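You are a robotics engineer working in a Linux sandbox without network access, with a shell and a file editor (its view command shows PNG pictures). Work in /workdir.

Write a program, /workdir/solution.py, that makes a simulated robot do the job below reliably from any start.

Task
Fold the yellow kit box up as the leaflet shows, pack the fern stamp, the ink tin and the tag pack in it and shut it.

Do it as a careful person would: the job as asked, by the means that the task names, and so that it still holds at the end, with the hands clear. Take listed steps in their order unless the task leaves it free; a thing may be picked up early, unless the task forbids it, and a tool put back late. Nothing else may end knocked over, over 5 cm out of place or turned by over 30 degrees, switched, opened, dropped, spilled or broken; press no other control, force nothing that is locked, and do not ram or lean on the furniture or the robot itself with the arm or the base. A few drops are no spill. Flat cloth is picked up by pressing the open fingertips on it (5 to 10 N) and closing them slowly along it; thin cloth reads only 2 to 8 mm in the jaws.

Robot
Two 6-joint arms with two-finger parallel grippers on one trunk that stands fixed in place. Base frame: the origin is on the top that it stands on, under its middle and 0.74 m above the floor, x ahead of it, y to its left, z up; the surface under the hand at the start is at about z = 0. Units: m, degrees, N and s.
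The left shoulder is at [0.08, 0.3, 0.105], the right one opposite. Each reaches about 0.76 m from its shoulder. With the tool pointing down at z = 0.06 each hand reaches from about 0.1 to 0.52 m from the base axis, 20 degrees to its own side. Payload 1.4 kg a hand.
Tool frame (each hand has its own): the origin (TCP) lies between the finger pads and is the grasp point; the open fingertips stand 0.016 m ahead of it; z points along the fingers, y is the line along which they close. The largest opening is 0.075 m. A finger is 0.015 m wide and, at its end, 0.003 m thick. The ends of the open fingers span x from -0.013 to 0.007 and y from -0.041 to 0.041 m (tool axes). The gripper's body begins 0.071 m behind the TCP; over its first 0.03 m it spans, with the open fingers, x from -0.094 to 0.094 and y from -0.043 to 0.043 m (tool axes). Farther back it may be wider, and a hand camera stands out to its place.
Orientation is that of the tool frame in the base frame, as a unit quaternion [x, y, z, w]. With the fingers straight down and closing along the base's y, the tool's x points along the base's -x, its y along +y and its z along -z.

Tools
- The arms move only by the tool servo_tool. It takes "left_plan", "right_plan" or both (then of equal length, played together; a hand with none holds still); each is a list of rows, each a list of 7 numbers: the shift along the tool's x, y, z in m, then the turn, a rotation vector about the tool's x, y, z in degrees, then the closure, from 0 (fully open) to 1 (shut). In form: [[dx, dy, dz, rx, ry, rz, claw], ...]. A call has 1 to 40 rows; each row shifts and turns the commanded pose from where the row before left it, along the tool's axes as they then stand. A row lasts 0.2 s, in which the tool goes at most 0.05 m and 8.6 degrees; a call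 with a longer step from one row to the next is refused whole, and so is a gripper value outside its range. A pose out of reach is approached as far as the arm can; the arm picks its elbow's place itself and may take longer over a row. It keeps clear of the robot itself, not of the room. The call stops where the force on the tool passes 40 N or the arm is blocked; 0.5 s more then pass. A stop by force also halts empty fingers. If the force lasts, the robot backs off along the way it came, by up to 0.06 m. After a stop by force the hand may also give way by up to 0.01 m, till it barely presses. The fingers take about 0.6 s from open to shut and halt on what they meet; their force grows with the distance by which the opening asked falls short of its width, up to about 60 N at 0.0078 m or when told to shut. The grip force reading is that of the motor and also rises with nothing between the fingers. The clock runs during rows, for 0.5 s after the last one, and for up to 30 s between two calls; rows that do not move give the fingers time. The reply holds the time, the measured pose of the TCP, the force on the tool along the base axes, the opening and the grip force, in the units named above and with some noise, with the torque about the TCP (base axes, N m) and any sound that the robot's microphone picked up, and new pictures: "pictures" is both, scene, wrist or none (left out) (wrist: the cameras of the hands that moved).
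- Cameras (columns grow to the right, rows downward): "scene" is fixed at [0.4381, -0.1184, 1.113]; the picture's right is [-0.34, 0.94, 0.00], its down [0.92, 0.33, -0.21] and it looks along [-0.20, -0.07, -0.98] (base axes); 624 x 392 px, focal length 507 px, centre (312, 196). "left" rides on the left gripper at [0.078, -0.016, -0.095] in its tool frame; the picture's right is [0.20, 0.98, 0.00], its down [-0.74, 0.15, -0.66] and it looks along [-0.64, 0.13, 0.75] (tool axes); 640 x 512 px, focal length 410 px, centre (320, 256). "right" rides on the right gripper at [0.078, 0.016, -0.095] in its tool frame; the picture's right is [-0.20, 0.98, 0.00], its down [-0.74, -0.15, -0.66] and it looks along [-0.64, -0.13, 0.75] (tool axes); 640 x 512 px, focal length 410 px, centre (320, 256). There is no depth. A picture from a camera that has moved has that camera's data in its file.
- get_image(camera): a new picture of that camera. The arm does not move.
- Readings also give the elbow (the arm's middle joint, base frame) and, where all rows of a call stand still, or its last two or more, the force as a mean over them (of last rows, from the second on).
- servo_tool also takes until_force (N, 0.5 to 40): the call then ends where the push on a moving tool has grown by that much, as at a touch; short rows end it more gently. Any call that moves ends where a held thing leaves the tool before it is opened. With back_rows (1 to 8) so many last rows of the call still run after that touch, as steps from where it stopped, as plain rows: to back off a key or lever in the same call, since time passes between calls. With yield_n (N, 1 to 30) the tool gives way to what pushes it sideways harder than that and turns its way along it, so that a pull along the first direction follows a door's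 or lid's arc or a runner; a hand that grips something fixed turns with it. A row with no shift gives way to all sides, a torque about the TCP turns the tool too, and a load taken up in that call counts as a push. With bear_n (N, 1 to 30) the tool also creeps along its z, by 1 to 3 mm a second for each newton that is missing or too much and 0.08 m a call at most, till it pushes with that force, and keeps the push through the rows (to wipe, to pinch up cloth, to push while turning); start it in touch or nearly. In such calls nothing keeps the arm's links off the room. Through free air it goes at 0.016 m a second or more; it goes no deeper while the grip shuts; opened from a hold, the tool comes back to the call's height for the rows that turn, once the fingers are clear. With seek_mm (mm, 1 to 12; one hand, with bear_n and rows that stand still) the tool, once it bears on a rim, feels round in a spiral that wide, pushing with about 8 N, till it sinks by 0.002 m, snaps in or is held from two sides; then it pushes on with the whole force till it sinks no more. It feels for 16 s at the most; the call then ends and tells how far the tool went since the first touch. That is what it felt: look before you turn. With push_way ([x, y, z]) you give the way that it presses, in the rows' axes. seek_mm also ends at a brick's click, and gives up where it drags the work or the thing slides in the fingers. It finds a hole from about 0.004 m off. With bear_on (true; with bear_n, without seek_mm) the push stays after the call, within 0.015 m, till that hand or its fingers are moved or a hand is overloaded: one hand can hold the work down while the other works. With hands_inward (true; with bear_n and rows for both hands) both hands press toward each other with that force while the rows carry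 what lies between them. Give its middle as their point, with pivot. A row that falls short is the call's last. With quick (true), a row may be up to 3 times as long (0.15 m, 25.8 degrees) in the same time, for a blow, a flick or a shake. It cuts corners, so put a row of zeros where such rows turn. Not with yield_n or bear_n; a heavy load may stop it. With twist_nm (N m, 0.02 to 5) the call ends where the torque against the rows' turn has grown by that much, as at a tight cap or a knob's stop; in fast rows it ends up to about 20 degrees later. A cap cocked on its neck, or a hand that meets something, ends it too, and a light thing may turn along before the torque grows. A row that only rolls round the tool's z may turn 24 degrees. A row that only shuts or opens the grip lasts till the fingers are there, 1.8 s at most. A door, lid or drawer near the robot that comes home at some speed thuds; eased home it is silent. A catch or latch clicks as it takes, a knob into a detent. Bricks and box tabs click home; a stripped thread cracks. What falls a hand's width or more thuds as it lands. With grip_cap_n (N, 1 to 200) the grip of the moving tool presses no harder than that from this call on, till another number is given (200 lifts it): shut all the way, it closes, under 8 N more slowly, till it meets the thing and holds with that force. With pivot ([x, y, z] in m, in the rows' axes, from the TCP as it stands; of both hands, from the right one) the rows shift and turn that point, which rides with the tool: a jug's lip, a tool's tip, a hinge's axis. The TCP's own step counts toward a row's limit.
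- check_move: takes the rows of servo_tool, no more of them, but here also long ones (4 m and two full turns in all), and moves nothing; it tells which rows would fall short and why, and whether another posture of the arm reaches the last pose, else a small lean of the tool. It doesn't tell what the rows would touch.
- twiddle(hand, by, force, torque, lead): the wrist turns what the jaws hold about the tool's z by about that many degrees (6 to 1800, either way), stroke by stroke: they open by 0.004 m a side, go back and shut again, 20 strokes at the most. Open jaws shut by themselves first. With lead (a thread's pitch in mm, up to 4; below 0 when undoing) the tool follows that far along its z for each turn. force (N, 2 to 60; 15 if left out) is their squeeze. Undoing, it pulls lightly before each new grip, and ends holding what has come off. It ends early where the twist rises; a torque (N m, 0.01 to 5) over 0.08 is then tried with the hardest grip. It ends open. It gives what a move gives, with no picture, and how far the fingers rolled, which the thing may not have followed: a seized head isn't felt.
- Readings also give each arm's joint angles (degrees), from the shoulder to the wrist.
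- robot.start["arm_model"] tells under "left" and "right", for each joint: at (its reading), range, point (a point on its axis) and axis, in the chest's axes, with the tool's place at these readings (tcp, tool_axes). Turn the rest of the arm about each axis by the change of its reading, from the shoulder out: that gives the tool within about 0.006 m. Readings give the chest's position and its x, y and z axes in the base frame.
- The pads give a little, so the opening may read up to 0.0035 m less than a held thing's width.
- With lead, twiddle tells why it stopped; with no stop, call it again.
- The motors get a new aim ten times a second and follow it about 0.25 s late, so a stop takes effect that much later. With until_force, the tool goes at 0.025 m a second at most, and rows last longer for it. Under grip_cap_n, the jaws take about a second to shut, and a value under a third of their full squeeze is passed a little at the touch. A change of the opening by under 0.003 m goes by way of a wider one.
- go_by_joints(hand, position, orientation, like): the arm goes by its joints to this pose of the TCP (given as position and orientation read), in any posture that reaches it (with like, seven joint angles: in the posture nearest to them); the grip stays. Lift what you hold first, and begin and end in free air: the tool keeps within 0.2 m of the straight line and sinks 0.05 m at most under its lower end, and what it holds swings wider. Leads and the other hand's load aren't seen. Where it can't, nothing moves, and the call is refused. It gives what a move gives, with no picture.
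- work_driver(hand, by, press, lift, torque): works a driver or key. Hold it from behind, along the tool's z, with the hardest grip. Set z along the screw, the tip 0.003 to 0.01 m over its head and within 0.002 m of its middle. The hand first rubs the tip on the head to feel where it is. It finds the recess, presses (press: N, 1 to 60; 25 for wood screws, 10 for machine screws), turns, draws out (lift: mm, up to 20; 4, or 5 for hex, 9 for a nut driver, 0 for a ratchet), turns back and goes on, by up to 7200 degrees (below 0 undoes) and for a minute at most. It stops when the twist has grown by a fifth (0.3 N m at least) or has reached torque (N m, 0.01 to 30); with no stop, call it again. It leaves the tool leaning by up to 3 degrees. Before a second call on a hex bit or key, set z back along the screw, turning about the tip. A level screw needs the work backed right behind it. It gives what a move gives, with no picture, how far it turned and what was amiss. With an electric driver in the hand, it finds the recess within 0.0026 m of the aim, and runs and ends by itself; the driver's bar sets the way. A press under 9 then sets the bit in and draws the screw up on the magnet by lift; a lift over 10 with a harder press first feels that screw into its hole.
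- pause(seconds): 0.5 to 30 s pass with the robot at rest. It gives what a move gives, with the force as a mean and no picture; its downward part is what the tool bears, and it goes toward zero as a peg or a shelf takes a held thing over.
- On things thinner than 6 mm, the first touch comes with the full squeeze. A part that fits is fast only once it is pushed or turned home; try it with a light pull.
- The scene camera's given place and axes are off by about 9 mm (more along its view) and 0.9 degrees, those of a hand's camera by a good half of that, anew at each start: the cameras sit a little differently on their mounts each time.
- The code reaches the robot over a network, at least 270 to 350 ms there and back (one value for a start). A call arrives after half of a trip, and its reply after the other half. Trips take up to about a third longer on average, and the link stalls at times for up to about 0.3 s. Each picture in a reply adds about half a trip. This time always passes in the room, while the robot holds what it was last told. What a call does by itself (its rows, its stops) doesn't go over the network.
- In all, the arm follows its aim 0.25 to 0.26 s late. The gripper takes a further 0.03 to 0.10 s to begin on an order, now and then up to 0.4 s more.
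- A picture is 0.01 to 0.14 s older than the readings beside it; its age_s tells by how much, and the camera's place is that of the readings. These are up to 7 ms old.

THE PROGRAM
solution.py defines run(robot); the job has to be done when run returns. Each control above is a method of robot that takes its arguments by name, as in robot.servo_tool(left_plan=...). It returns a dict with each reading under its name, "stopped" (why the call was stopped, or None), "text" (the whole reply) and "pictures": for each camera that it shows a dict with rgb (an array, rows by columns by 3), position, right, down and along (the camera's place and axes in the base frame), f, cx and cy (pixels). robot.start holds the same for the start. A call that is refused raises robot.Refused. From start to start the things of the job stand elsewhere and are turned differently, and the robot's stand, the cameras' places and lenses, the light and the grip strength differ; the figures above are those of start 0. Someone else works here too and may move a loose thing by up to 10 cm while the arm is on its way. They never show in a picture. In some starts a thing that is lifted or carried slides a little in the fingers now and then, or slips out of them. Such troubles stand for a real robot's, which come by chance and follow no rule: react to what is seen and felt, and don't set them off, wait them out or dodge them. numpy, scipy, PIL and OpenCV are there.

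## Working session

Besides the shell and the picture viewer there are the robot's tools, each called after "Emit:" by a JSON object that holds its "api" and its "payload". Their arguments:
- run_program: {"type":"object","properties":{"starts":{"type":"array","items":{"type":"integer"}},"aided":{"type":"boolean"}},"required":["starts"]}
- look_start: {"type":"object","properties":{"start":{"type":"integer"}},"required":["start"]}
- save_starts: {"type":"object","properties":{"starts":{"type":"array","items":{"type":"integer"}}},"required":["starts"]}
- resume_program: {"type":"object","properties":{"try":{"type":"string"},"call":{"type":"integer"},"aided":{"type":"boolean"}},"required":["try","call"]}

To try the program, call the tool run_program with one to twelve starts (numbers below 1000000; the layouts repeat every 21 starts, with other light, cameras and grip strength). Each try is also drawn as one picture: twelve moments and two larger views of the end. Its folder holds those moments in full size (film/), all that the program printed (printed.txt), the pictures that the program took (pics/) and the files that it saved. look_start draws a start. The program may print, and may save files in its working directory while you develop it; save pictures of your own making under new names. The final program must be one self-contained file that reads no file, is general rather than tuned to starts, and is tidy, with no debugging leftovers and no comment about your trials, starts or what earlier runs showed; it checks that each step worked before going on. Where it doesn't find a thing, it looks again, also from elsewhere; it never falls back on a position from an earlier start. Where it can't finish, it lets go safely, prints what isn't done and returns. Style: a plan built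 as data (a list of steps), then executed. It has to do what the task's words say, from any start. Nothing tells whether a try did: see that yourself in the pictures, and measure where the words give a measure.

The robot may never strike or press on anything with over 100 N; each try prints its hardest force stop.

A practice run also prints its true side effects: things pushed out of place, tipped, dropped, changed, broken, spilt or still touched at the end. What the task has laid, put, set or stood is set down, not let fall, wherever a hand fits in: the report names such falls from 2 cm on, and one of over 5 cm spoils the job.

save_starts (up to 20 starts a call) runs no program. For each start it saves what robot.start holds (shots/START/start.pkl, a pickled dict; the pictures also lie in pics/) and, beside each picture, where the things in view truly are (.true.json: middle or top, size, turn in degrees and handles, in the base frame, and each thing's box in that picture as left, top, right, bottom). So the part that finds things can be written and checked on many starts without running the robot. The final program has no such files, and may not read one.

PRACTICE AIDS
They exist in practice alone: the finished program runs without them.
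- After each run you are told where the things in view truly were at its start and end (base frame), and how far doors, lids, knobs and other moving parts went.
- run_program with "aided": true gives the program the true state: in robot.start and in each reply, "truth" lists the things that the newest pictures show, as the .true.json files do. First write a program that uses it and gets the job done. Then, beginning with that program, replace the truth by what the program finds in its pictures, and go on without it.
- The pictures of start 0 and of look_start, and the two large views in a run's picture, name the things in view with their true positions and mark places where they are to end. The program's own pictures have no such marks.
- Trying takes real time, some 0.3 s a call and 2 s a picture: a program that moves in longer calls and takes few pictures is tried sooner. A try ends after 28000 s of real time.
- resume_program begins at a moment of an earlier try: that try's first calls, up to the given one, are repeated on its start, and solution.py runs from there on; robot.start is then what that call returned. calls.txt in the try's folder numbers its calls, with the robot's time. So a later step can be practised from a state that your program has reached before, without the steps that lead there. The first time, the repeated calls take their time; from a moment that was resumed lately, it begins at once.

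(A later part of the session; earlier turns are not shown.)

Emit:
{"api": "run_program", "payload": {"starts": [8,9,1,5,16,0], "aided": true}}

```text
start 8: the program ran to its end; ended at 260 s after 123 calls; force stops 0; side effects: kit box on the floor; tee yellow on the floor; tee yellow was pushed out of place; picture: runs/071_start8/film.png
truly, at the start (base frame, m): yellow kit box middle [0.202, -0.104, 0.002], turned -2.0 degrees; fern stamp middle [0.346, -0.433, 0.015], turned 84.0 degrees; yellow kit box inside top [0.202, -0.103, 0.003], turned -2.0 degrees; ink tin middle [0.258, -0.424, 0.015], turned 84.0 degrees; tag pack middle [0.171, -0.414, 0.015], turned 84.0 degrees; orange t-shirt middle [0.272, -0.601, 0.03], its own corners (two of the hem, then the upper outer ends) [[0.243, -0.572, 0.001], [0.243, -0.592, 0.003], [0.291, -0.685, 0.001], [0.211, -0.532, 0.006]], the middle of its top edge [0.384, -0.557, 0.007], 21% lying open; yellow t-shirt middle [0.25, 0.234, 0.033], its own corners (two of the hem, then the upper outer ends) [[0.282, 0.212, 0.001], [0.282, 0.232, 0.003], [0.234, 0.324, 0.001], [0.313, 0.173, 0.007]], the middle of its top edge [0.137, 0.201, 0.008], 20% lying open; folded teal t-shirt middle [0.025, -0.625, 0.031], turned 91.0 degrees; baren knob middle [0.155, -0.78, 0.017], turned -90.0 degrees; goods board middle [0.258, -0.424, 0.003], turned 84.0 degrees; yellow kit box lid flap middle [0.209, 0.183, 0.005], turned to -0.0 degrees (shut 90.0, open 0.0); yellow kit box right lid wing middle [0.307, 0.092, 0.004], turned to -0.0 degrees (shut 90.0, open 0.0); baren cover middle [0.125, -0.885, 0.011], turned 90.0 degrees; yellow kit box lid middle [0.207, 0.092, 0.004], turned to 0.6 degrees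 (shut 90.0, open 0.0); yellow kit box right back ear middle [0.315, -0.007, 0.002], turned to -0.0 degrees (shut 90.0, open 0.0); yellow kit box left lid wing middle [0.107, 0.097, 0.004], turned to -0.0 degrees (shut 90.0, open 0.0)
truly, at the end (base frame, m): fern stamp middle [0.346, -0.433, 0.015], turned 84.0 degrees; ink tin middle [0.258, -0.424, 0.015], turned 84.0 degrees; tag pack middle [0.171, -0.414, 0.015], turned 84.0 degrees; goods board middle [0.258, -0.424, 0.003], turned 84.0 degrees; orange t-shirt middle [0.272, -0.601, 0.03], its own corners (two of the hem, then the upper outer ends) [[0.243, -0.572, 0.001], [0.243, -0.592, 0.003], [0.291, -0.685, 0.001], [0.211, -0.532, 0.006]], the middle of its top edge [0.384, -0.557, 0.007], 21% lying open
truly, parts that move: yellow kit box lid flap turns from 90 (shut) to 0 (open) degrees: -0 at the start, -0 to -0 on the way, -0 at the end; yellow kit box right lid wing turns from 90 (shut) to 0 (open) degrees: -0 at the start, -0 to 0.1 on the way, 0.1 at the end; yellow kit box lid turns from 90 (shut) to 0 (open) degrees: 0.6 at the start, -10.8 to 0.7 on the way, -10.8 at the end; yellow kit box right back ear turns from 90 (shut) to 0 (open) degrees: -0 at the start, -71.1 to 0.1 on the way, -29.7 at the end; yellow kit box left lid wing turns from 90 (shut) to 0 (open) degrees: -0 at the start, -0 to 0.3 on the way, 0.3 at the end; yellow kit box back wall turns from 90 (shut) to 0 (open) degrees: 0.6 at the start, -8.5 to 5.2 on the way, -8.5 at the end; yellow kit box left side turns from 90 (shut) to 0 (open) degrees: 0 at the start, 0 to 0.9 on the way, 0.9 at the end; yellow kit box left back ear turns from 90 (shut) to 0 (open) degrees: -0 at the start, -0 to 5.2 on the way, 0.9 at the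 end

start 9: the program ran to its end; ended at 235 s after 111 calls; force stops 0; side effects: tee yellow was pushed out of place; picture: runs/071_start9/film.png
truly, at the start (base frame, m): yellow kit box middle [0.251, -0.153, 0.002], turned 10.0 degrees; fern stamp middle [0.301, -0.481, 0.015], turned 72.0 degrees; yellow kit box inside top [0.251, -0.151, 0.003], turned 10.0 degrees; ink tin middle [0.217, -0.455, 0.015], turned 72.0 degrees; tag pack middle [0.133, -0.428, 0.015], turned 72.0 degrees; folded teal t-shirt middle [0.075, -0.675, 0.031], turned 91.0 degrees; orange t-shirt middle [0.325, -0.644, 0.032], its own corners (two of the hem, then the upper outer ends) [[0.293, -0.622, 0.001], [0.293, -0.642, 0.003], [0.341, -0.734, 0.001], [0.261, -0.582, 0.006]], the middle of its top edge [0.436, -0.61, 0.004], 21% lying open; yellow t-shirt middle [0.3, 0.184, 0.032], its own corners (two of the hem, then the upper outer ends) [[0.332, 0.162, 0.001], [0.332, 0.182, 0.003], [0.284, 0.274, 0.001], [0.365, 0.122, 0.006]], the middle of its top edge [0.188, 0.151, 0.007], 21% lying open; folded teal t-shirt middle [0.065, -0.679, 0.01], turned 89.0 degrees; goods board middle [0.217, -0.455, 0.003], turned 72.0 degrees; baren knob middle [0.205, -0.83, 0.017], turned -90.0 degrees; yellow kit box right lid wing middle [0.315, 0.061, 0.003], turned to 0.0 degrees (shut 90.0, open 0.0); yellow kit box lid flap middle [0.2, 0.13, 0.004], turned to -0.0 degrees (shut 90.0, open 0.0); yellow kit box lid middle [0.216, 0.04, 0.003], turned to 0.6 degrees (shut 90.0, open 0.0); yellow kit box inner wall middle [0.278, -0.306, 0.002], turned to 0.0 degrees (shut 90.0, open 0.0); yellow kit box right back ear middle [0.342, -0.035, 0.002], turned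 to 0.0 degrees (shut 90.0, open 0.0)
truly, at the end (base frame, m): yellow kit box middle [0.433, -0.01, 0.088], turned -72.0 degrees; fern stamp middle [0.301, -0.481, 0.015], turned 72.0 degrees; yellow kit box inside top [0.435, -0.011, 0.088], turned -72.0 degrees; ink tin middle [0.217, -0.455, 0.015], turned 72.0 degrees; tag pack middle [0.133, -0.428, 0.015], turned 72.0 degrees; yellow kit box left front ear middle [0.337, -0.04, 0.2], turned to 1.0 degrees (shut 90.0, open 0.0); yellow kit box wall top middle [0.319, -0.069, 0.092], turned to -0.7 degrees (shut 90.0, open 0.0); yellow kit box front wall middle [0.344, -0.057, 0.091], turned to -1.2 degrees (shut 90.0, open 0.0); yellow kit box inner wall middle [0.295, -0.081, 0.093], turned to -0.4 degrees (shut 90.0, open 0.0); yellow kit box left side middle [0.427, 0.009, 0.197], turned to 1.4 degrees (shut 90.0, open 0.0); yellow t-shirt middle [0.404, 0.201, 0.014], its own corners (two of the hem, then the upper outer ends) [[0.404, 0.216, 0.001], [0.386, 0.226, 0.003], [0.284, 0.205, 0.001], [0.485, 0.226, -0.058]], the middle of its top edge [0.481, 0.164, 0.018], 24% lying open; goods board middle [0.217, -0.455, 0.003], turned 72.0 degrees; yellow kit box left back ear middle [0.515, 0.056, 0.193], turned to 0.1 degrees (shut 90.0, open 0.0); yellow kit box right front ear middle [0.359, -0.095, 0.008], turned to -6.4 degrees (shut 90.0, open 0.0); yellow kit box left lid wing middle [0.518, 0.156, 0.165], turned to -0.0 degrees (shut 90.0, open 0.0); yellow kit box back wall middle [0.514, 0.045, 0.083], turned to -27.8 degrees (shut 90.0, open 0.0)
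truly, parts that move: yellow kit box right lid wing turns from 90 (shut) to 0 (open) degrees: 0 at the start, -7.7 to 3.6 on the way, -0.2 at the end; yellow kit box lid flap turns from 90 (shut) to 0 (open) degrees: -0 at the start, -1.3 to -0 on the way, -1.3 at the end; yellow kit box lid turns from 90 (shut) to 0 (open) degrees: 0.6 at the start, -77.2 to 0.7 on the way, -36.9 at the end; yellow kit box inner wall turns from 90 (shut) to 0 (open) degrees: 0 at the start, -0.4 to 0.4 on the way, -0.4 at the end; yellow kit box right back ear turns from 90 (shut) to 0 (open) degrees: 0 at the start, -65.2 to 0.1 on the way, -31.9 at the end; yellow kit box left front ear turns from 90 (shut) to 0 (open) degrees: 0.4 at the start, -7.6 to 7.7 on the way, 1 at the end; yellow kit box back wall turns from 90 (shut) to 0 (open) degrees: 0.2 at the start, -37.3 to 0.6 on the way, -27.8 at the end; yellow kit box left side turns from 90 (shut) to 0 (open) degrees: 0.1 at the start, -3.1 to 3 on the way, 1.4 at the end

start 1: the program ran to its end; ended at 271 s after 137 calls; force stops 0; side effects: tee yellow was pushed out of place; picture: runs/071_start1/film.png
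truly, at the start (base frame, m): yellow kit box middle [0.241, -0.12, 0.002], turned -1.0 degrees; fern stamp middle [0.327, -0.405, 0.015], turned 101.0 degrees; yellow kit box inside top [0.241, -0.118, 0.003], turned -1.0 degrees; ink tin middle [0.24, -0.422, 0.015], turned 101.0 degrees; tag pack middle [0.154, -0.438, 0.015], turned 101.0 degrees; orange t-shirt middle [0.275, -0.594, 0.032], its own corners (two of the hem, then the upper outer ends) [[0.243, -0.572, 0.001], [0.243, -0.592, 0.003], [0.291, -0.684, 0.001], [0.211, -0.532, 0.006]], the middle of its top edge [0.386, -0.56, 0.004], 21% lying open; folded teal t-shirt middle [0.025, -0.625, 0.031], turned 91.0 degrees; yellow t-shirt middle [0.25, 0.234, 0.032], its own corners (two of the hem, then the upper outer ends) [[0.282, 0.212, 0.001], [0.282, 0.232, 0.003], [0.234, 0.324, 0.001], [0.314, 0.173, 0.007]], the middle of its top edge [0.139, 0.2, 0.004], 21% lying open; folded teal t-shirt middle [0.015, -0.629, 0.01], turned 89.0 degrees; goods board middle [0.24, -0.422, 0.003], turned 101.0 degrees; yellow kit box lid flap middle [0.246, 0.167, 0.004], turned to 0.0 degrees (shut 90.0, open 0.0); yellow kit box right lid wing middle [0.345, 0.078, 0.003], turned to -0.0 degrees (shut 90.0, open 0.0); yellow kit box lid middle [0.244, 0.076, 0.003], turned to 0.4 degrees (shut 90.0, open 0.0); yellow kit box inner wall middle [0.239, -0.275, 0.002], turned to 0.0 degrees (shut 90.0, open 0.0); yellow kit box wall top middle [0.239, -0.248, 0.002], turned to 0.0 degrees (shut 90.0, open 0.0); yellow kit box right back ear middle [0.353, -0.021, 0.002], turned to 0.0 degrees (shut 90.0, open 0.0)
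truly, at the end (base frame, m): yellow kit box middle [0.265, -0.066, 0.044], turned -38.0 degrees; fern stamp middle [0.327, -0.405, 0.015], turned 101.0 degrees; yellow kit box inside top [0.265, -0.065, 0.045], turned -38.0 degrees; ink tin middle [0.24, -0.422, 0.015], turned 101.0 degrees; yellow kit box left back ear middle [0.238, 0.079, 0.069], turned to 0.3 degrees (shut 90.0, open 0.0); yellow kit box left lid wing middle [0.306, 0.15, 0.043], turned to -0.0 degrees (shut 90.0, open 0.0); yellow kit box right front ear middle [0.277, -0.207, 0.042], turned to -17.8 degrees (shut 90.0, open 0.0); yellow kit box front wall middle [0.204, -0.142, 0.019], turned to 1.2 degrees (shut 90.0, open 0.0); yellow kit box wall top middle [0.188, -0.163, 0.013], turned to 0.2 degrees (shut 90.0, open 0.0); yellow kit box inner wall middle [0.172, -0.184, 0.007], turned to 0.0 degrees (shut 90.0, open 0.0); yellow kit box right side middle [0.33, -0.124, 0.067], turned to 87.2 degrees (shut 90.0, open 0.0); yellow kit box back wall middle [0.325, 0.012, 0.062], turned to -16.3 degrees (shut 90.0, open 0.0); yellow t-shirt middle [0.299, 0.239, 0.018], its own corners (two of the hem, then the upper outer ends) [[0.296, 0.234, 0.001], [0.295, 0.255, 0.003], [0.233, 0.344, 0.001], [0.499, 0.136, 0.012]], the middle of its top edge [0.295, 0.157, 0.003], 26% lying open; yellow kit box lid middle [0.383, 0.085, 0.044], turned to -11.8 degrees (shut 90.0, open 0.0); yellow kit box left side middle [0.178, 0.003, 0.044], turned to 0.3 degrees (shut 90.0, open 0.0); yellow kit box left front ear middle [0.116, -0.076, 0.019], turned to 1.0 degrees (shut 90.0, open 0.0)
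truly, parts that move: yellow kit box lid flap turns from 90 (shut) to 0 (open) degrees: 0 at the start, -0.6 to 0 on the way, -0.6 at the end; yellow kit box right lid wing turns from 90 (shut) to 0 (open) degrees: -0 at the start, -0 to 1.9 on the way, 1.4 at the end; yellow kit box lid turns from 90 (shut) to 0 (open) degrees: 0.4 at the start, -41.9 to 0.5 on the way, -11.8 at the end; yellow kit box inner wall turns from 90 (shut) to 0 (open) degrees: 0 at the start, 0 to 0 on the way, 0 at the end; yellow kit box wall top turns from 90 (shut) to 0 (open) degrees: 0 at the start, 0 to 0.2 on the way, 0.2 at the end; yellow kit box right back ear turns from 90 (shut) to 0 (open) degrees: 0 at the start, -72 to 0.1 on the way, -37.9 at the end; yellow kit box left lid wing turns from 90 (shut) to 0 (open) degrees: -0 at the start, -0 to -0 on the way, -0 at the end; yellow kit box back wall turns from 90 (shut) to 0 (open) degrees: 0.3 at the start, -50.8 to 0.5 on the way, -16.3 at the end

start 5: the program ran to its end; ended at 260 s after 132 calls; force stops 0; side effects: kit box on the floor; tee yellow on the floor; tee yellow was pushed out of place; picture: runs/071_start5/film.png
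truly, at the start (base frame, m): yellow kit box middle [0.26, 0.002, 0.002], turned -26.0 degrees; fern stamp middle [0.439, -0.33, 0.015], turned 85.0 degrees; yellow kit box inside top [0.261, 0.003, 0.003], turned -26.0 degrees; ink tin middle [0.351, -0.322, 0.015], turned 85.0 degrees; tag pack middle [0.263, -0.314, 0.015], turned 85.0 degrees; yellow kit box lid flap middle [0.388, 0.259, 0.006], turned to -0.0 degrees (shut 90.0, open 0.0); goods board middle [0.351, -0.322, 0.003], turned 85.0 degrees; yellow t-shirt middle [0.3, 0.334, 0.033], its own corners (two of the hem, then the upper outer ends) [[0.333, 0.312, 0.001], [0.332, 0.332, 0.003], [0.284, 0.424, 0.001], [0.362, 0.268, 0.008]], the middle of its top edge [0.189, 0.3, 0.004], 20% lying open; yellow kit box lid middle [0.347, 0.177, 0.004], turned to 0.6 degrees (shut 90.0, open 0.0); yellow kit box left lid wing middle [0.259, 0.225, 0.004], turned to -0.0 degrees (shut 90.0, open 0.0); yellow kit box right lid wing middle [0.439, 0.136, 0.004], turned to -0.0 degrees (shut 90.0, open 0.0); yellow kit box right front ear middle [0.314, -0.139, 0.002], turned to 0.0 degrees (shut 90.0, open 0.0); orange t-shirt middle [0.325, -0.494, 0.032], its own corners (two of the hem, then the upper outer ends) [[0.293, -0.472, 0.001], [0.293, -0.492, 0.003], [0.341, -0.584, 0.001], [0.261, -0.432, 0.006]], the middle of its top edge [0.436, -0.46, 0.004], 21% lying open; yellow kit box back wall middle [0.305, 0.092, 0.002], turned to 0.7 degrees (shut 90.0, open 0.0); yellow kit box left back ear middle [0.206, 0.14, 0.002], turned to -0.0 degrees (shut 90.0, open 0.0); yellow kit box right back ear middle [0.404, 0.042, 0.002], turned to 0.0 degrees (shut 90.0, open 0.0)
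truly, at the end (base frame, m): yellow kit box middle [0.755, -0.311, -0.702], turned -120.0 degrees; fern stamp middle [0.439, -0.33, 0.015], turned 85.0 degrees; yellow kit box inside top [0.753, -0.311, -0.704], turned -120.0 degrees; ink tin middle [0.351, -0.322, 0.015], turned 85.0 degrees; tag pack middle [0.263, -0.314, 0.015], turned 85.0 degrees; goods board middle [0.351, -0.322, 0.003], turned 85.0 degrees; orange t-shirt middle [0.325, -0.494, 0.032], its own corners (two of the hem, then the upper outer ends) [[0.293, -0.472, 0.001], [0.293, -0.492, 0.003], [0.341, -0.584, 0.001], [0.261, -0.432, 0.006]], the middle of its top edge [0.436, -0.46, 0.004], 21% lying open; folded teal t-shirt middle [0.075, -0.525, 0.031], turned 91.0 degrees; folded teal t-shirt middle [0.065, -0.529, 0.01], turned 89.0 degrees; flower block leaflet middle [-0.219, -0.29, 0.133], turned 90.0 degrees; box leaflet middle [-0.197, 0.186, 0.133], turned 88.0 degrees
truly, parts that move: yellow kit box lid flap turns from 90 (shut) to 0 (open) degrees: -0 at the start, -2.3 to 0.1 on the way, 0.1 at the end; yellow kit box lid turns from 90 (shut) to 0 (open) degrees: 0.6 at the start, -0.5 to 1.4 on the way, -0.5 at the end; yellow kit box left lid wing turns from 90 (shut) to 0 (open) degrees: -0 at the start, -0 to 0.2 on the way, 0.2 at the end; yellow kit box right lid wing turns from 90 (shut) to 0 (open) degrees: -0 at the start, -0 to 0.1 on the way, 0.1 at the end; yellow kit box right front ear turns from 90 (shut) to 0 (open) degrees: 0 at the start, -38.4 to 0 on the way, -17.2 at the end; yellow kit box back wall turns from 90 (shut) to 0 (open) degrees: 0.7 at the start, 0.3 to 5.6 on the way, 5.6 at the end; yellow kit box left back ear turns from 90 (shut) to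 0 (open) degrees: -0 at the start, -0 to 0.2 on the way, 0.2 at the end; yellow kit box right back ear turns from 90 (shut) to 0 (open) degrees: 0 at the start, -38.4 to 0.1 on the way, -5.8 at the end

start 16: the program ran to its end; ended at 1280 s after 602 calls; force stops 0; side effects: none; picture: runs/071_start16/film.png
truly, at the start (base frame, m): yellow kit box middle [0.244, -0.143, 0.002], turned -27.0 degrees; fern stamp middle [0.303, -0.438, 0.015], turned 89.0 degrees; yellow kit box inside top [0.245, -0.141, 0.003], turned -27.0 degrees; ink tin middle [0.215, -0.436, 0.015], turned 89.0 degrees; tag pack middle [0.127, -0.434, 0.015], turned 89.0 degrees; orange t-shirt middle [0.274, -0.598, 0.031], its own corners (two of the hem, then the upper outer ends) [[0.243, -0.572, 0.001], [0.243, -0.592, 0.003], [0.291, -0.685, 0.001], [0.211, -0.532, 0.006]], the middle of its top edge [0.386, -0.559, 0.005], 21% lying open; yellow t-shirt middle [0.25, 0.234, 0.032], its own corners (two of the hem, then the upper outer ends) [[0.282, 0.212, 0.001], [0.282, 0.232, 0.003], [0.234, 0.324, 0.001], [0.314, 0.172, 0.006]], the middle of its top edge [0.139, 0.2, 0.004], 21% lying open; folded teal t-shirt middle [0.025, -0.625, 0.031], turned 91.0 degrees; baren knob middle [0.155, -0.78, 0.017], turned -90.0 degrees; yellow kit box lid flap middle [0.376, 0.112, 0.002], turned to 0.0 degrees (shut 90.0, open 0.0); goods board middle [0.215, -0.436, 0.003], turned 89.0 degrees; yellow kit box left lid wing middle [0.246, 0.08, 0.002], turned to 0.0 degrees (shut 90.0, open 0.0); baren cover middle [0.125, -0.885, 0.011], turned 90.0 degrees; yellow kit box lid middle [0.334, 0.032, 0.002], turned to 0.0 degrees (shut 90.0, open 0.0); yellow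 kit box right lid wing middle [0.425, -0.012, 0.002], turned to 0.0 degrees (shut 90.0, open 0.0); yellow kit box inner wall middle [0.173, -0.281, 0.002], turned to 0.0 degrees (shut 90.0, open 0.0)
truly, at the end (base frame, m): yellow kit box middle [0.276, -0.051, 0.002], turned -92.0 degrees; fern stamp middle [0.281, -0.012, 0.012], turned 87.0 degrees; yellow kit box inside top [0.278, -0.051, 0.003], turned -92.0 degrees; ink tin middle [0.308, -0.08, 0.012], turned 88.0 degrees; tag pack middle [0.127, -0.434, 0.015], turned 89.0 degrees; yellow t-shirt middle [0.251, 0.233, 0.03], its own corners (two of the hem, then the upper outer ends) [[0.281, 0.213, 0.001], [0.282, 0.232, 0.003], [0.234, 0.324, 0.001], [0.314, 0.172, 0.007]], the middle of its top edge [0.138, 0.2, 0.004], 21% lying open; yellow kit box right side middle [0.273, -0.137, 0.026], turned to 90.9 degrees (shut 90.0, open 0.0); yellow kit box wall top middle [0.202, -0.049, 0.049], turned to 92.7 degrees (shut 90.0, open 0.0); yellow kit box left side middle [0.279, 0.035, 0.026], turned to 91.2 degrees (shut 90.0, open 0.0); yellow kit box front wall middle [0.199, -0.049, 0.026], turned to 89.4 degrees (shut 90.0, open 0.0); yellow kit box inner wall middle [0.206, -0.049, 0.026], turned to 86.5 degrees (shut 90.0, open 0.0); yellow kit box left lid wing middle [0.415, 0.038, 0.107], turned to 52.9 degrees (shut 90.0, open 0.0); yellow kit box left back ear middle [0.35, 0.006, 0.025], turned to 91.5 degrees (shut 90.0, open 0.0); yellow kit box right back ear middle [0.347, -0.112, 0.025], turned to 90.0 degrees (shut 90.0, open 0.0); yellow kit box right lid wing middle [0.408, -0.146, 0.108], turned to 61.4 degrees (shut 90.0, open 0.0); yellow kit box back wall middle [0.37, -0.054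, 0.019], turned to 44.9 degrees (shut 90.0, open 0.0)
truly, parts that move: yellow kit box lid flap turns from 90 (shut) to 0 (open) degrees: 0 at the start, 0 to 172 on the way, 101.7 at the end; yellow kit box left lid wing turns from 90 (shut) to 0 (open) degrees: 0 at the start, 0 to 93.5 on the way, 52.9 at the end; yellow kit box lid turns from 90 (shut) to 0 (open) degrees: 0 at the start, -2 to 31 on the way, 14 at the end; yellow kit box right lid wing turns from 90 (shut) to 0 (open) degrees: 0 at the start, 0 to 107.3 on the way, 61.4 at the end; yellow kit box inner wall turns from 90 (shut) to 0 (open) degrees: 0 at the start, -0.5 to 112.8 on the way, 86.5 at the end; yellow kit box right front ear turns from 90 (shut) to 0 (open) degrees: -0 at the start, -69.1 to 153.8 on the way, 89.6 at the end; yellow kit box back wall turns from 90 (shut) to 0 (open) degrees: -0 at the start, -1.9 to 90.6 on the way, 44.9 at the end; yellow kit box left side turns from 90 (shut) to 0 (open) degrees: -0 at the start, -0 to 158.2 on the way, 91.2 at the end

start 0: the program ran to its end; ended at 1255 s after 575 calls; force stops 0; side effects: none; picture: runs/071_start0/film.png
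truly, at the start (base frame, m): yellow kit box middle [0.222, -0.215, 0.002], turned 14.0 degrees; fern stamp middle [0.366, -0.485, 0.015], turned 89.0 degrees; yellow kit box inside top [0.222, -0.214, 0.003], turned 14.0 degrees; ink tin middle [0.278, -0.484, 0.015], turned 89.0 degrees; tag pack middle [0.19, -0.483, 0.015], turned 89.0 degrees; orange t-shirt middle [0.325, -0.644, 0.032], its own corners (two of the hem, then the upper outer ends) [[0.293, -0.622, 0.001], [0.293, -0.642, 0.003], [0.341, -0.734, 0.001], [0.261, -0.582, 0.006]], the middle of its top edge [0.436, -0.61, 0.004], 21% lying open; folded teal t-shirt middle [0.075, -0.675, 0.031], turned 91.0 degrees; yellow t-shirt middle [0.3, 0.184, 0.032], its own corners (two of the hem, then the upper outer ends) [[0.332, 0.162, 0.001], [0.332, 0.182, 0.003], [0.284, 0.274, 0.001], [0.364, 0.122, 0.006]], the middle of its top edge [0.189, 0.15, 0.004], 21% lying open; folded teal t-shirt middle [0.065, -0.679, 0.01], turned 89.0 degrees; goods board middle [0.278, -0.484, 0.003], turned 89.0 degrees; yellow kit box inner wall middle [0.261, -0.366, 0.002], turned to 0.0 degrees (shut 90.0, open 0.0); yellow kit box left front ear middle [0.141, -0.342, 0.002], turned to -0.0 degrees (shut 90.0, open 0.0); yellow kit box wall top middle [0.254, -0.339, 0.002], turned to -0.0 degrees (shut 90.0, open 0.0); yellow kit box front wall middle [0.247, -0.313, 0.002], turned to -0.0 degrees (shut 90.0, open 0.0); baren cover middle [0.175, -0.935, 0.011], turned 90.0 degrees; yellow kit box right lid wing middle [0.27, 0.003, 0.002], turned to 0.0 degrees (shut 90.0, open 0.0)
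truly, at the end (base frame, m): yellow kit box middle [0.283, -0.076, 0.002], turned -112.0 degrees; fern stamp middle [0.366, -0.485, 0.015], turned 89.0 degrees; yellow kit box inside top [0.284, -0.076, 0.003], turned -112.0 degrees; ink tin middle [0.278, -0.484, 0.015], turned 89.0 degrees; tag pack middle [0.19, -0.483, 0.015], turned 89.0 degrees; yellow kit box right side middle [0.25, -0.155, 0.026], turned to 90.5 degrees (shut 90.0, open 0.0); yellow t-shirt middle [0.3, 0.184, 0.032], its own corners (two of the hem, then the upper outer ends) [[0.332, 0.162, 0.001], [0.332, 0.182, 0.003], [0.284, 0.274, 0.001], [0.364, 0.122, 0.006]], the middle of its top edge [0.188, 0.15, 0.004], 21% lying open; yellow kit box right front ear middle [0.193, -0.101, 0.025], turned to 89.6 degrees (shut 90.0, open 0.0); yellow kit box left side middle [0.315, 0.004, 0.026], turned to 90.7 degrees (shut 90.0, open 0.0); yellow kit box wall top middle [0.214, -0.048, 0.049], turned to 92.0 degrees (shut 90.0, open 0.0); yellow kit box right back ear middle [0.327, -0.158, 0.025], turned to 92.5 degrees (shut 90.0, open 0.0); yellow kit box front wall middle [0.211, -0.047, 0.026], turned to 89.4 degrees (shut 90.0, open 0.0); yellow kit box inner wall middle [0.218, -0.049, 0.026], turned to 87.2 degrees (shut 90.0, open 0.0); yellow kit box right lid wing middle [0.4, -0.22, 0.073], turned to 64.2 degrees (shut 90.0, open 0.0); yellow kit box left back ear middle [0.375, -0.049, 0.025], turned to 85.3 degrees (shut 90.0, open 0.0); yellow kit box back wall middle [0.376, -0.113, 0.004], turned to 6.5 degrees (shut 90.0, open 0.0)
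truly, parts that move: yellow kit box inner wall turns from 90 (shut) to 0 (open) degrees: 0 at the start, -0.4 to 114.3 on the way, 87.2 at the end; yellow kit box left front ear turns from 90 (shut) to 0 (open) degrees: -0 at the start, -60.1 to 156.4 on the way, 89.6 at the end; yellow kit box wall top turns from 90 (shut) to 0 (open) degrees: -0 at the start, -0 to 102.9 on the way, 92 at the end; yellow kit box front wall turns from 90 (shut) to 0 (open) degrees: -0 at the start, -0 to 90.5 on the way, 89.4 at the end; yellow kit box right lid wing turns from 90 (shut) to 0 (open) degrees: 0 at the start, 0 to 112 on the way, 64.2 at the end; yellow kit box lid flap turns from 90 (shut) to 0 (open) degrees: 0 at the start, 0 to 160.9 on the way, 94.2 at the end; yellow kit box back wall turns from 90 (shut) to 0 (open) degrees: -0 at the start, -1.9 to 24 on the way, 6.5 at the end; yellow kit box left back ear turns from 90 (shut) to 0 (open) degrees: 0 at the start, -60.1 to 149.9 on the way, 85.3 at the end
```

```bash
cd /workdir; cat > s <<'EOF'
#!/bin/bash
# summary of a run: failures and the last step
cd /workdir; for d in runs/$1*; do echo "$d: $(grep '^== ' $d/out.txt | tail -2 | cut -c4-50 | tr '\n' ' ')"; grep -v -E '^(#|   @|== )' $d/out.txt | cut -c1-150 | uniq -c | head -${2:-8}; done
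EOF
chmod +x s; ./s 071
```

```text
runs/071_start0: @524 fold the back wall up @575 end t=1253.0 
      1 fold the left front ear in: a move fell short: out of reach
      1 crease the flap: a move fell short: stopped in row 8 (left hand): the arm was blocked (hand on something outside); the commanded pose is now the measu
      1 NOT DONE fold the back wall up
runs/071_start1: @101 fold the left side up @137 end t=269.1 
      1 fold the right side up: the panel does not go over
      1 fold the right side up: a move fell short: out of reach
      1 turn the box to face the robot: the box cannot be made out
      3 fold the left side up: the box is not where it was
      1 NOT DONE fold the left side up
runs/071_start16: @551 pack the tag pack @602 end t=1277.7 
      3 pack the tag pack: a move fell short: out of reach
      1 NOT DONE pack the tag pack
runs/071_start5: @96 fold the left side up @132 end t=258.7 
      1 turn the box to face the robot: the box is not where it was
      1 turn the box to face the robot: the box cannot be made out
      3 fold the left side up: the box is not where it was
      1 NOT DONE fold the left side up
runs/071_start8: @87 fold the left side up @123 end t=258.7 
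      1 turn the box to face the robot: the box cannot be made out
      3 fold the left side up: the box is not where it was
      1 NOT DONE fold the left side up
runs/071_start9: @75 fold the left side up @111 end t=233.4 
      1 turn the box to face the robot: the box cannot be made out
      3 fold the left side up: the box is not where it was
      1 NOT DONE fold the left side up
```

```bash
cd /workdir; ls; wc -l src/*.py; ./s 071 | head -80
```

```text
dev
o
pics
runs
s
shots
solution.py
src
start0
t2
v
  319 src/a_head.py
  134 src/b_model.py
  413 src/c_vision.py
  262 src/d_job.py
  271 src/e_fold.py
  139 src/f_lid.py
  204 src/g_goods.py
   79 src/z_plan.py
 1821 total
runs/071_start0: @524 fold the back wall up @575 end t=1253.0 
      1 fold the left front ear in: a move fell short: out of reach
      1 crease the flap: a move fell short: stopped in row 8 (left hand): the arm was blocked (hand on something outside); the commanded pose is now the measu
      1 NOT DONE fold the back wall up
runs/071_start1: @101 fold the left side up @137 end t=269.1 
      1 fold the right side up: the panel does not go over
      1 fold the right side up: a move fell short: out of reach
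      1 turn the box to face the robot: the box cannot be made out
      3 fold the left side up: the box is not where it was
      1 NOT DONE fold the left side up
runs/071_start16: @551 pack the tag pack @602 end t=1277.7 
      3 pack the tag pack: a move fell short: out of reach
      1 NOT DONE pack the tag pack
runs/071_start5: @96 fold the left side up @132 end t=258.7 
      1 turn the box to face the robot: the box is not where it was
      1 turn the box to face the robot: the box cannot be made out
      3 fold the left side up: the box is not where it was
      1 NOT DONE fold the left side up
runs/071_start8: @87 fold the left side up @123 end t=258.7 
      1 turn the box to face the robot: the box cannot be made out
      3 fold the left side up: the box is not where it was
      1 NOT DONE fold the left side up
runs/071_start9: @75 fold the left side up @111 end t=233.4 
      1 turn the box to face the robot: the box cannot be made out
      3 fold the left side up: the box is not where it was
      1 NOT DONE fold the left side up
```

```bash
cd /workdir; cat src/d_job.py
```

```text
# ---------------------------------------------------------------- the job

def lean(toward, angle):
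    """The way the fingers point when the hand's top leans so far toward a level direction."""
    return -cos(angle) * Z - sin(angle) * unit(toward)


def parked(hand):
    """An aim at which a hand is out of the other one's way."""
    return Aim(vec(330, 290 * SIDE[hand], 170), frame(lean(-X, 15), -X))


def sweep(name, angles):
    return [{name: angle} for angle in angles]


class Job:
    """The robot, and what it knows about the box."""

    WATCH = {"left": ((-60, 200, 150), -40), "right": ((-100, -140, 150), 25)}   # place and heading

    def __init__(self, robot):
        self.robot = robot
        self.arms = Arms(robot)
        self.tracker = Tracker(robot.start)
        self.obstacles = None
        self.packed = set()
        self.room_to_left = 0       # the table is free up to this y

    @property
    def folds(self):
        return self.tracker.folds

    @property
    def axes(self):
        return rot_z(self.tracker.pose[2])

    def point(self, local):
        return vec(*self.tracker.pose[:2], 0) + self.axes @ local

    def aim(self, point, pointing, camera_side, opening=0, finger=ZERO, force=ZERO, squeeze=False):
        """An aim told in the box frame; finger picks the fingertip that lies that way."""
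        axes = frame(pointing, camera_side)
        return Aim(self.point(point), self.axes @ axes, opening, np.sign(axes[:, 1] @ finger),
                   self.axes @ force, squeeze)

    def shoot(self, name):
        return Shot(name, self.robot.get_image(camera=name)["pictures"][name], self.arms.reply)

    def learn(self, shots, doubts=(), reach=50):
        seen = self.tracker.update(shots, doubts, reach) > .5
        self.arms.offsets = {hand: self.tracker.state[where] for hand, where in Tracker.OFFSETS.items()}
        return seen

    def glance(self, hand, moved=()):
        """Take the box's place, and the folds that have moved, anew from a hand that is about to work on it."""
        before = self.tracker.pose.copy()
        self.tracker.expect_pose(5)
        self.tracker.expect_folds({name: self.folds[name] + 4 for name in moved}, 8)
        if not self.learn([self.shoot(hand)], [sweep(name, range(0, 50, 4)) for name in moved]) \
                or np.linalg.norm(self.tracker.pose - before) > 20:
            raise Failure("the box is not where it was")

    def watch(self, hand, centre=None):
        """The aim from which a hand overlooks the work."""
        if centre is None:
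            centre = vec(max(self.tracker.pose[0], 270), self.tracker.pose[1], 0)
        place, heading = self.WATCH[hand]
        back = -rot_z(heading)[:, 0]
        return Aim(np.clip(centre, (240, -160, 0), (350, -20, 0)) + place, frame(lean(back, 12), back))

    def stand_back(self, hands=HANDS):
        self.arms.swing({hand: self.watch(hand) for hand in hands})

    def inspect(self, expected=None, doubts=()):
        """Step back and measure the box with all three cameras; search for it if need be."""
        self.stand_back()
        self.arms.wait(.5)
        shots = [self.shoot(name) for name in ("scene", *HANDS)]
        before = self.tracker.pose
        shapes = [expected, {name: self.folds[name] for name in expected}] if expected else [{}]
        for scope in ((), (130, 21), (250, 60), (1000, 180)):
            for folds in shapes:
                self.tracker.expect_folds(folds)
                self.tracker.expect_pose(12)
                if scope:
                    self.tracker.search(shots[0], before, *scope)
                if self.learn(shots, doubts):
                    return
        self.tracker.expect_pose(12, before)
        raise Failure("the box cannot be made out")

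    def let_go(self):
        """Take the pressure off, open the hands and lift them clear."""
        arms = self.arms
        for hand in HANDS:
            arms.rest(hand)
            if arms.opening(hand) > 1:
                arms.move({hand: [arms.aim[hand].but(opening=min(OPEN, arms.opening(hand) + 14))] * 3})
        for hand in 2 * sorted(HANDS, key=lambda hand: -arms.aim[hand].point[2]):
            aim = arms.aim[hand]
            out = aim.but(-aim.axes[:, 2] * np.clip(110 - aim.point[2], 0, 85))
            rise = max(0, 150 - out.point[2])
            with suppress(Failure):     # the other hand may be in the way until it is lifted
                arms.move({hand: [out, out.but(rise * (Z + .5 * SIDE[hand] * Y))]})
            arms.rest(hand)


# ---------------------------------------------------------------- finding and placing the blank

WORK = vec(320, -62, -90)           # the box is folded with its lid away from the robot
LID_WORK = vec(200, -62, -90)       # here the lid too lies on the table
PACKING = vec(275, -50, -90)        # and here a hand fits between the box and the robot
TABLE_X = 425                       # the table reaches at least this far
BLANK_MIDDLE = 55 * Y
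STRAIGHT = 3                        # a route begins with so many poses in a straight line


def obstacle_map(job, shot):
    """What stands on the table besides the blank."""
    camera = job.tracker.camera(shot)
    x, y = np.meshgrid(GRID_X, GRID_Y, indexing="ij")
    blank = grown(camera.cover(shot.light.shape, [
        outline @ job.axes.T + job.point(ZERO) for outline in panel_corners(job.folds)]), 2)
    free_view = from_above(shot.hidden | blank, camera, outside=1) == 0
    colour = np.log(from_above(shot.rgb, camera) + 5)
    colour -= np.median(colour[free_view & (np.abs(x - 240) < 170) & (np.abs(y + 80) < 220)], 0)
    things = ((np.ptp(colour, axis=2) > .3) | (colour.mean(2) < -.36)) & (x < TABLE_X)
    things |= (from_above(shot.yellow, camera) > .5) & (x < TABLE_X + 40)
    things = cv2.morphologyEx((things & free_view).astype("u1"), cv2.MORPH_OPEN, np.ones((4, 4)))
    return cv2.morphologyEx(things, cv2.MORPH_CLOSE, np.ones((15, 15))) > 0


def find_blank(job, attempt):
    """Find the blank from above, then learn the errors of the arms and cameras on it."""
    arms, tracker = job.arms, job.tracker
    aside = {"left": (330, 330 + 30 * attempt, 200), "right": (170 - 40 * attempt, -620, 200)}
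    for hand, place in aside.items():
        back = (arm_base(hand) - place) * (1, 1, 0)
        aside[hand] = Aim(vec(*place), frame(lean(back, 25), back), OPEN)
    arms.move({hand: arms.aim[hand].but(50 * Z) for hand in HANDS})
    arms.swing(aside)
    scene = job.shoot("scene")
    if tracker.search(scene) < .7 or not job.learn([scene], reach=24):
        raise Failure("the flat box is not to be seen")
    for hand in HANDS:
        shots = []
        nearest = next(y for y in range(60 * SIDE[hand] - 40, 900, 10)
                       if np.linalg.norm((job.point(y * Y) - arm_base(hand))[:2]) > 255)
        for target, height, swivel in ((0, 130, 0), (70, 90, -30), (30, 70, 35)):
            centre = job.point((nearest + target) * Y)
            back = unit((arm_base(hand) - centre) * (1, 1, 0))
            camera_side = rot_z(swivel * SIDE[hand]) @ back
            view = Aim(centre + 20 * camera_side + height * Z, frame(lean(back, 16), camera_side), OPEN)
            if not shots:
                arms.swing({hand: view.but(50 * Z)})
            arms.move({hand: [view] * 3})
            shots.append(job.shoot(hand))
        tracker.fit_mount(hand, shots)
        if not job.learn(shots, reach=110):
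            raise Failure(f"the {hand} hand's camera does not make out the box")
        arms.move({hand: view.but(80 * Z)})
        arms.swing({hand: job.watch(hand).but(70 * Y * (hand == "left"))})
    job.obstacles = obstacle_map(job, scene)
    blocked = job.obstacles[(GRID_X > 150) & (GRID_X < TABLE_X)].sum(0) > 3
    job.room_to_left = GRID_Y[blocked & (GRID_Y > 30)].min(initial=400)


def route(job, goal):
    """Poses that draw the blank straight out from what may lie on its lid, then take it to a goal by a free way."""
    def hazard(part, margin):
        distance = cv2.distanceTransform((~(job.obstacles & part)).astype("u1"), cv2.DIST_L2, 5) * CELL
        return np.maximum(1 - distance / margin, 0) ** 2

    start = job.tracker.pose
    angle = wrap(goal[2] - start[2])
    yaws = start[2] + angle * np.r_[np.zeros(STRAIGHT + 1), np.linspace(0, 1, int(abs(angle) / 7) + 2), 1, 1]
    left, right = hazard(GRID_Y > 60, 60), hazard(GRID_Y <= 60, 24)
    xs, ys = GRID_X[::2], GRID_Y[::2]
    cost = (xs[:, None] - start[0]) ** 2. + (ys - start[1]) ** 2.
    sideways = (xs[:, None] - start[0]) * cos(start[2]) + (ys - start[1]) * sin(start[2])
    costs = []
    for number, yaw in enumerate(yaws):
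        for axis in (0, 1):
            cost = np.min([np.roll(cost, k, axis) + .25 * k * k for k in range(-8, 9)], 0)
        flat = number <= STRAIGHT
        outline = stencil([corners @ rot_z(yaw).T for corners in panel_corners(job.folds)], 330)
        beyond = xs + (rot_z(yaw) @ BLANK_MIDDLE)[0] - (TABLE_X - 45)
        cost = cost + overlap((12 if flat else 4) * left + 8 * right, outline)[::2, ::2] \
            + 40 * np.maximum(beyond, 0)[:, None] + flat * sideways ** 2
        costs.append(cost)
    poses = [vec(*goal[:2], yaws[-1])]
    for yaw, cost in zip(yaws[::-1], costs[::-1]):
        away = ((xs[:, None] - poses[0][0]) ** 2 + (ys - poses[0][1]) ** 2) / (2 * CELL) ** 2
        row, column = np.unravel_index((cost + .25 * away).argmin(), cost.shape)
        poses.insert(0, vec(xs[row], ys[column], yaw))
    poses = np.array([start] + poses[1:])
    poses[1:-1] = (poses[:-2] + 2 * poses[1:-1] + poses[2:]) / 4
    return poses


def slide(job, poses, y=0, camera_side=-Y):
    """Hold the box by its right side wall and take it through the poses; in a turn its lid is raised."""
    arms, hand = job.arms, "right"
    flare = 90 - job.folds["right side"]

    def astride(height, opening, x=SIDE_X):
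        return job.aim((x, y, height), -Z, camera_side, opening)

    middle = SIDE_X + 30 * sin(flare)
    arms.swing({hand: astride(110, 44, middle)})
    job.glance(hand)
    arms.move({hand: astride(62, 44, middle)}, grip_cap_n=30)
    arms.settle([hand], 3)
    arms.move({hand: [astride(14, 44, middle), astride(14, 20, middle)] + [astride(14, 0)] * 3}, step=14)
    if not 0 < arms.opening(hand) < 7:
        raise Failure("the side wall is not in the hand")
    path = []
    for number, pose in enumerate(poses):
        job.tracker.expect_pose(10, pose)
        raised = (number > STRAIGHT) * np.clip(abs(pose[2] - poses[-1][2]) / 25 - .3, 0, 1)
        tilt = rot_x(9 * raised) @ rot_y((flare + 5) * raised)
        path.append(job.aim(tilt @ (SIDE_X, y, 17) + 42 * raised * Z, tilt @ -Z, tilt @ camera_side))
    arms.move({hand: path}, step=8)
    arms.move({hand: [astride(14, 0), astride(14, 20, SIDE_X + 3), astride(14, 44, middle),
                      astride(110, 44, middle)]}, step=14)


def burden(job):
    """An aim that pins down what reaches onto the flat flap, if anything does."""
    edge = FLAP_Y + FLAP_DEPTH
    rows, columns = np.nonzero(job.obstacles)
    x, y, _ = ((np.c_[GRID_X[rows], GRID_Y[columns], 0 * rows] - job.point(ZERO)) @ job.axes).T
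    touching = (np.abs(x) < 80) & (y > FLAP_Y) & (y < edge + 18)
    if touching.sum() < 15:
        return None
    return job.aim((np.median(x[touching]), edge + 24, 5), lean(Y, 16), Y + X / 2, 44)


def fitted(job, goal, room):
    """A pose moved to the right as far as it takes to have that much room on its left."""
    return vec(goal[0], np.clip(job.room_to_left - room, goal[1] - 55, goal[1]), goal[2])


def lies_at(job, goal, room):
    error = wrap(job.tracker.pose - fitted(job, goal, room), vec(9000, 9000, 360))
    return (np.abs(error) < (14, 12, 4)).all()


def place_box(job, attempt, goal, room):
    arms, start, goal = job.arms, job.tracker.pose, fitted(job, goal, room)
    turning = abs(goal[2] - start[2]) > 10
    pin = burden(job) if turning else None
    arms.swing({"left": pin.but(130 * Z) if pin else parked("left")})
    if pin:
        arms.move({"left": [pin.but(10 * Z), pin.but(force=-13 * Z)]}, step=18)
    slide(job, route(job, goal) if turning else np.linspace(start, goal, 4))
    if pin:
        arms.move({"left": [pin, pin.but(130 * Z)]}, step=18)
    job.inspect({"right side": job.folds["right side"]})
```

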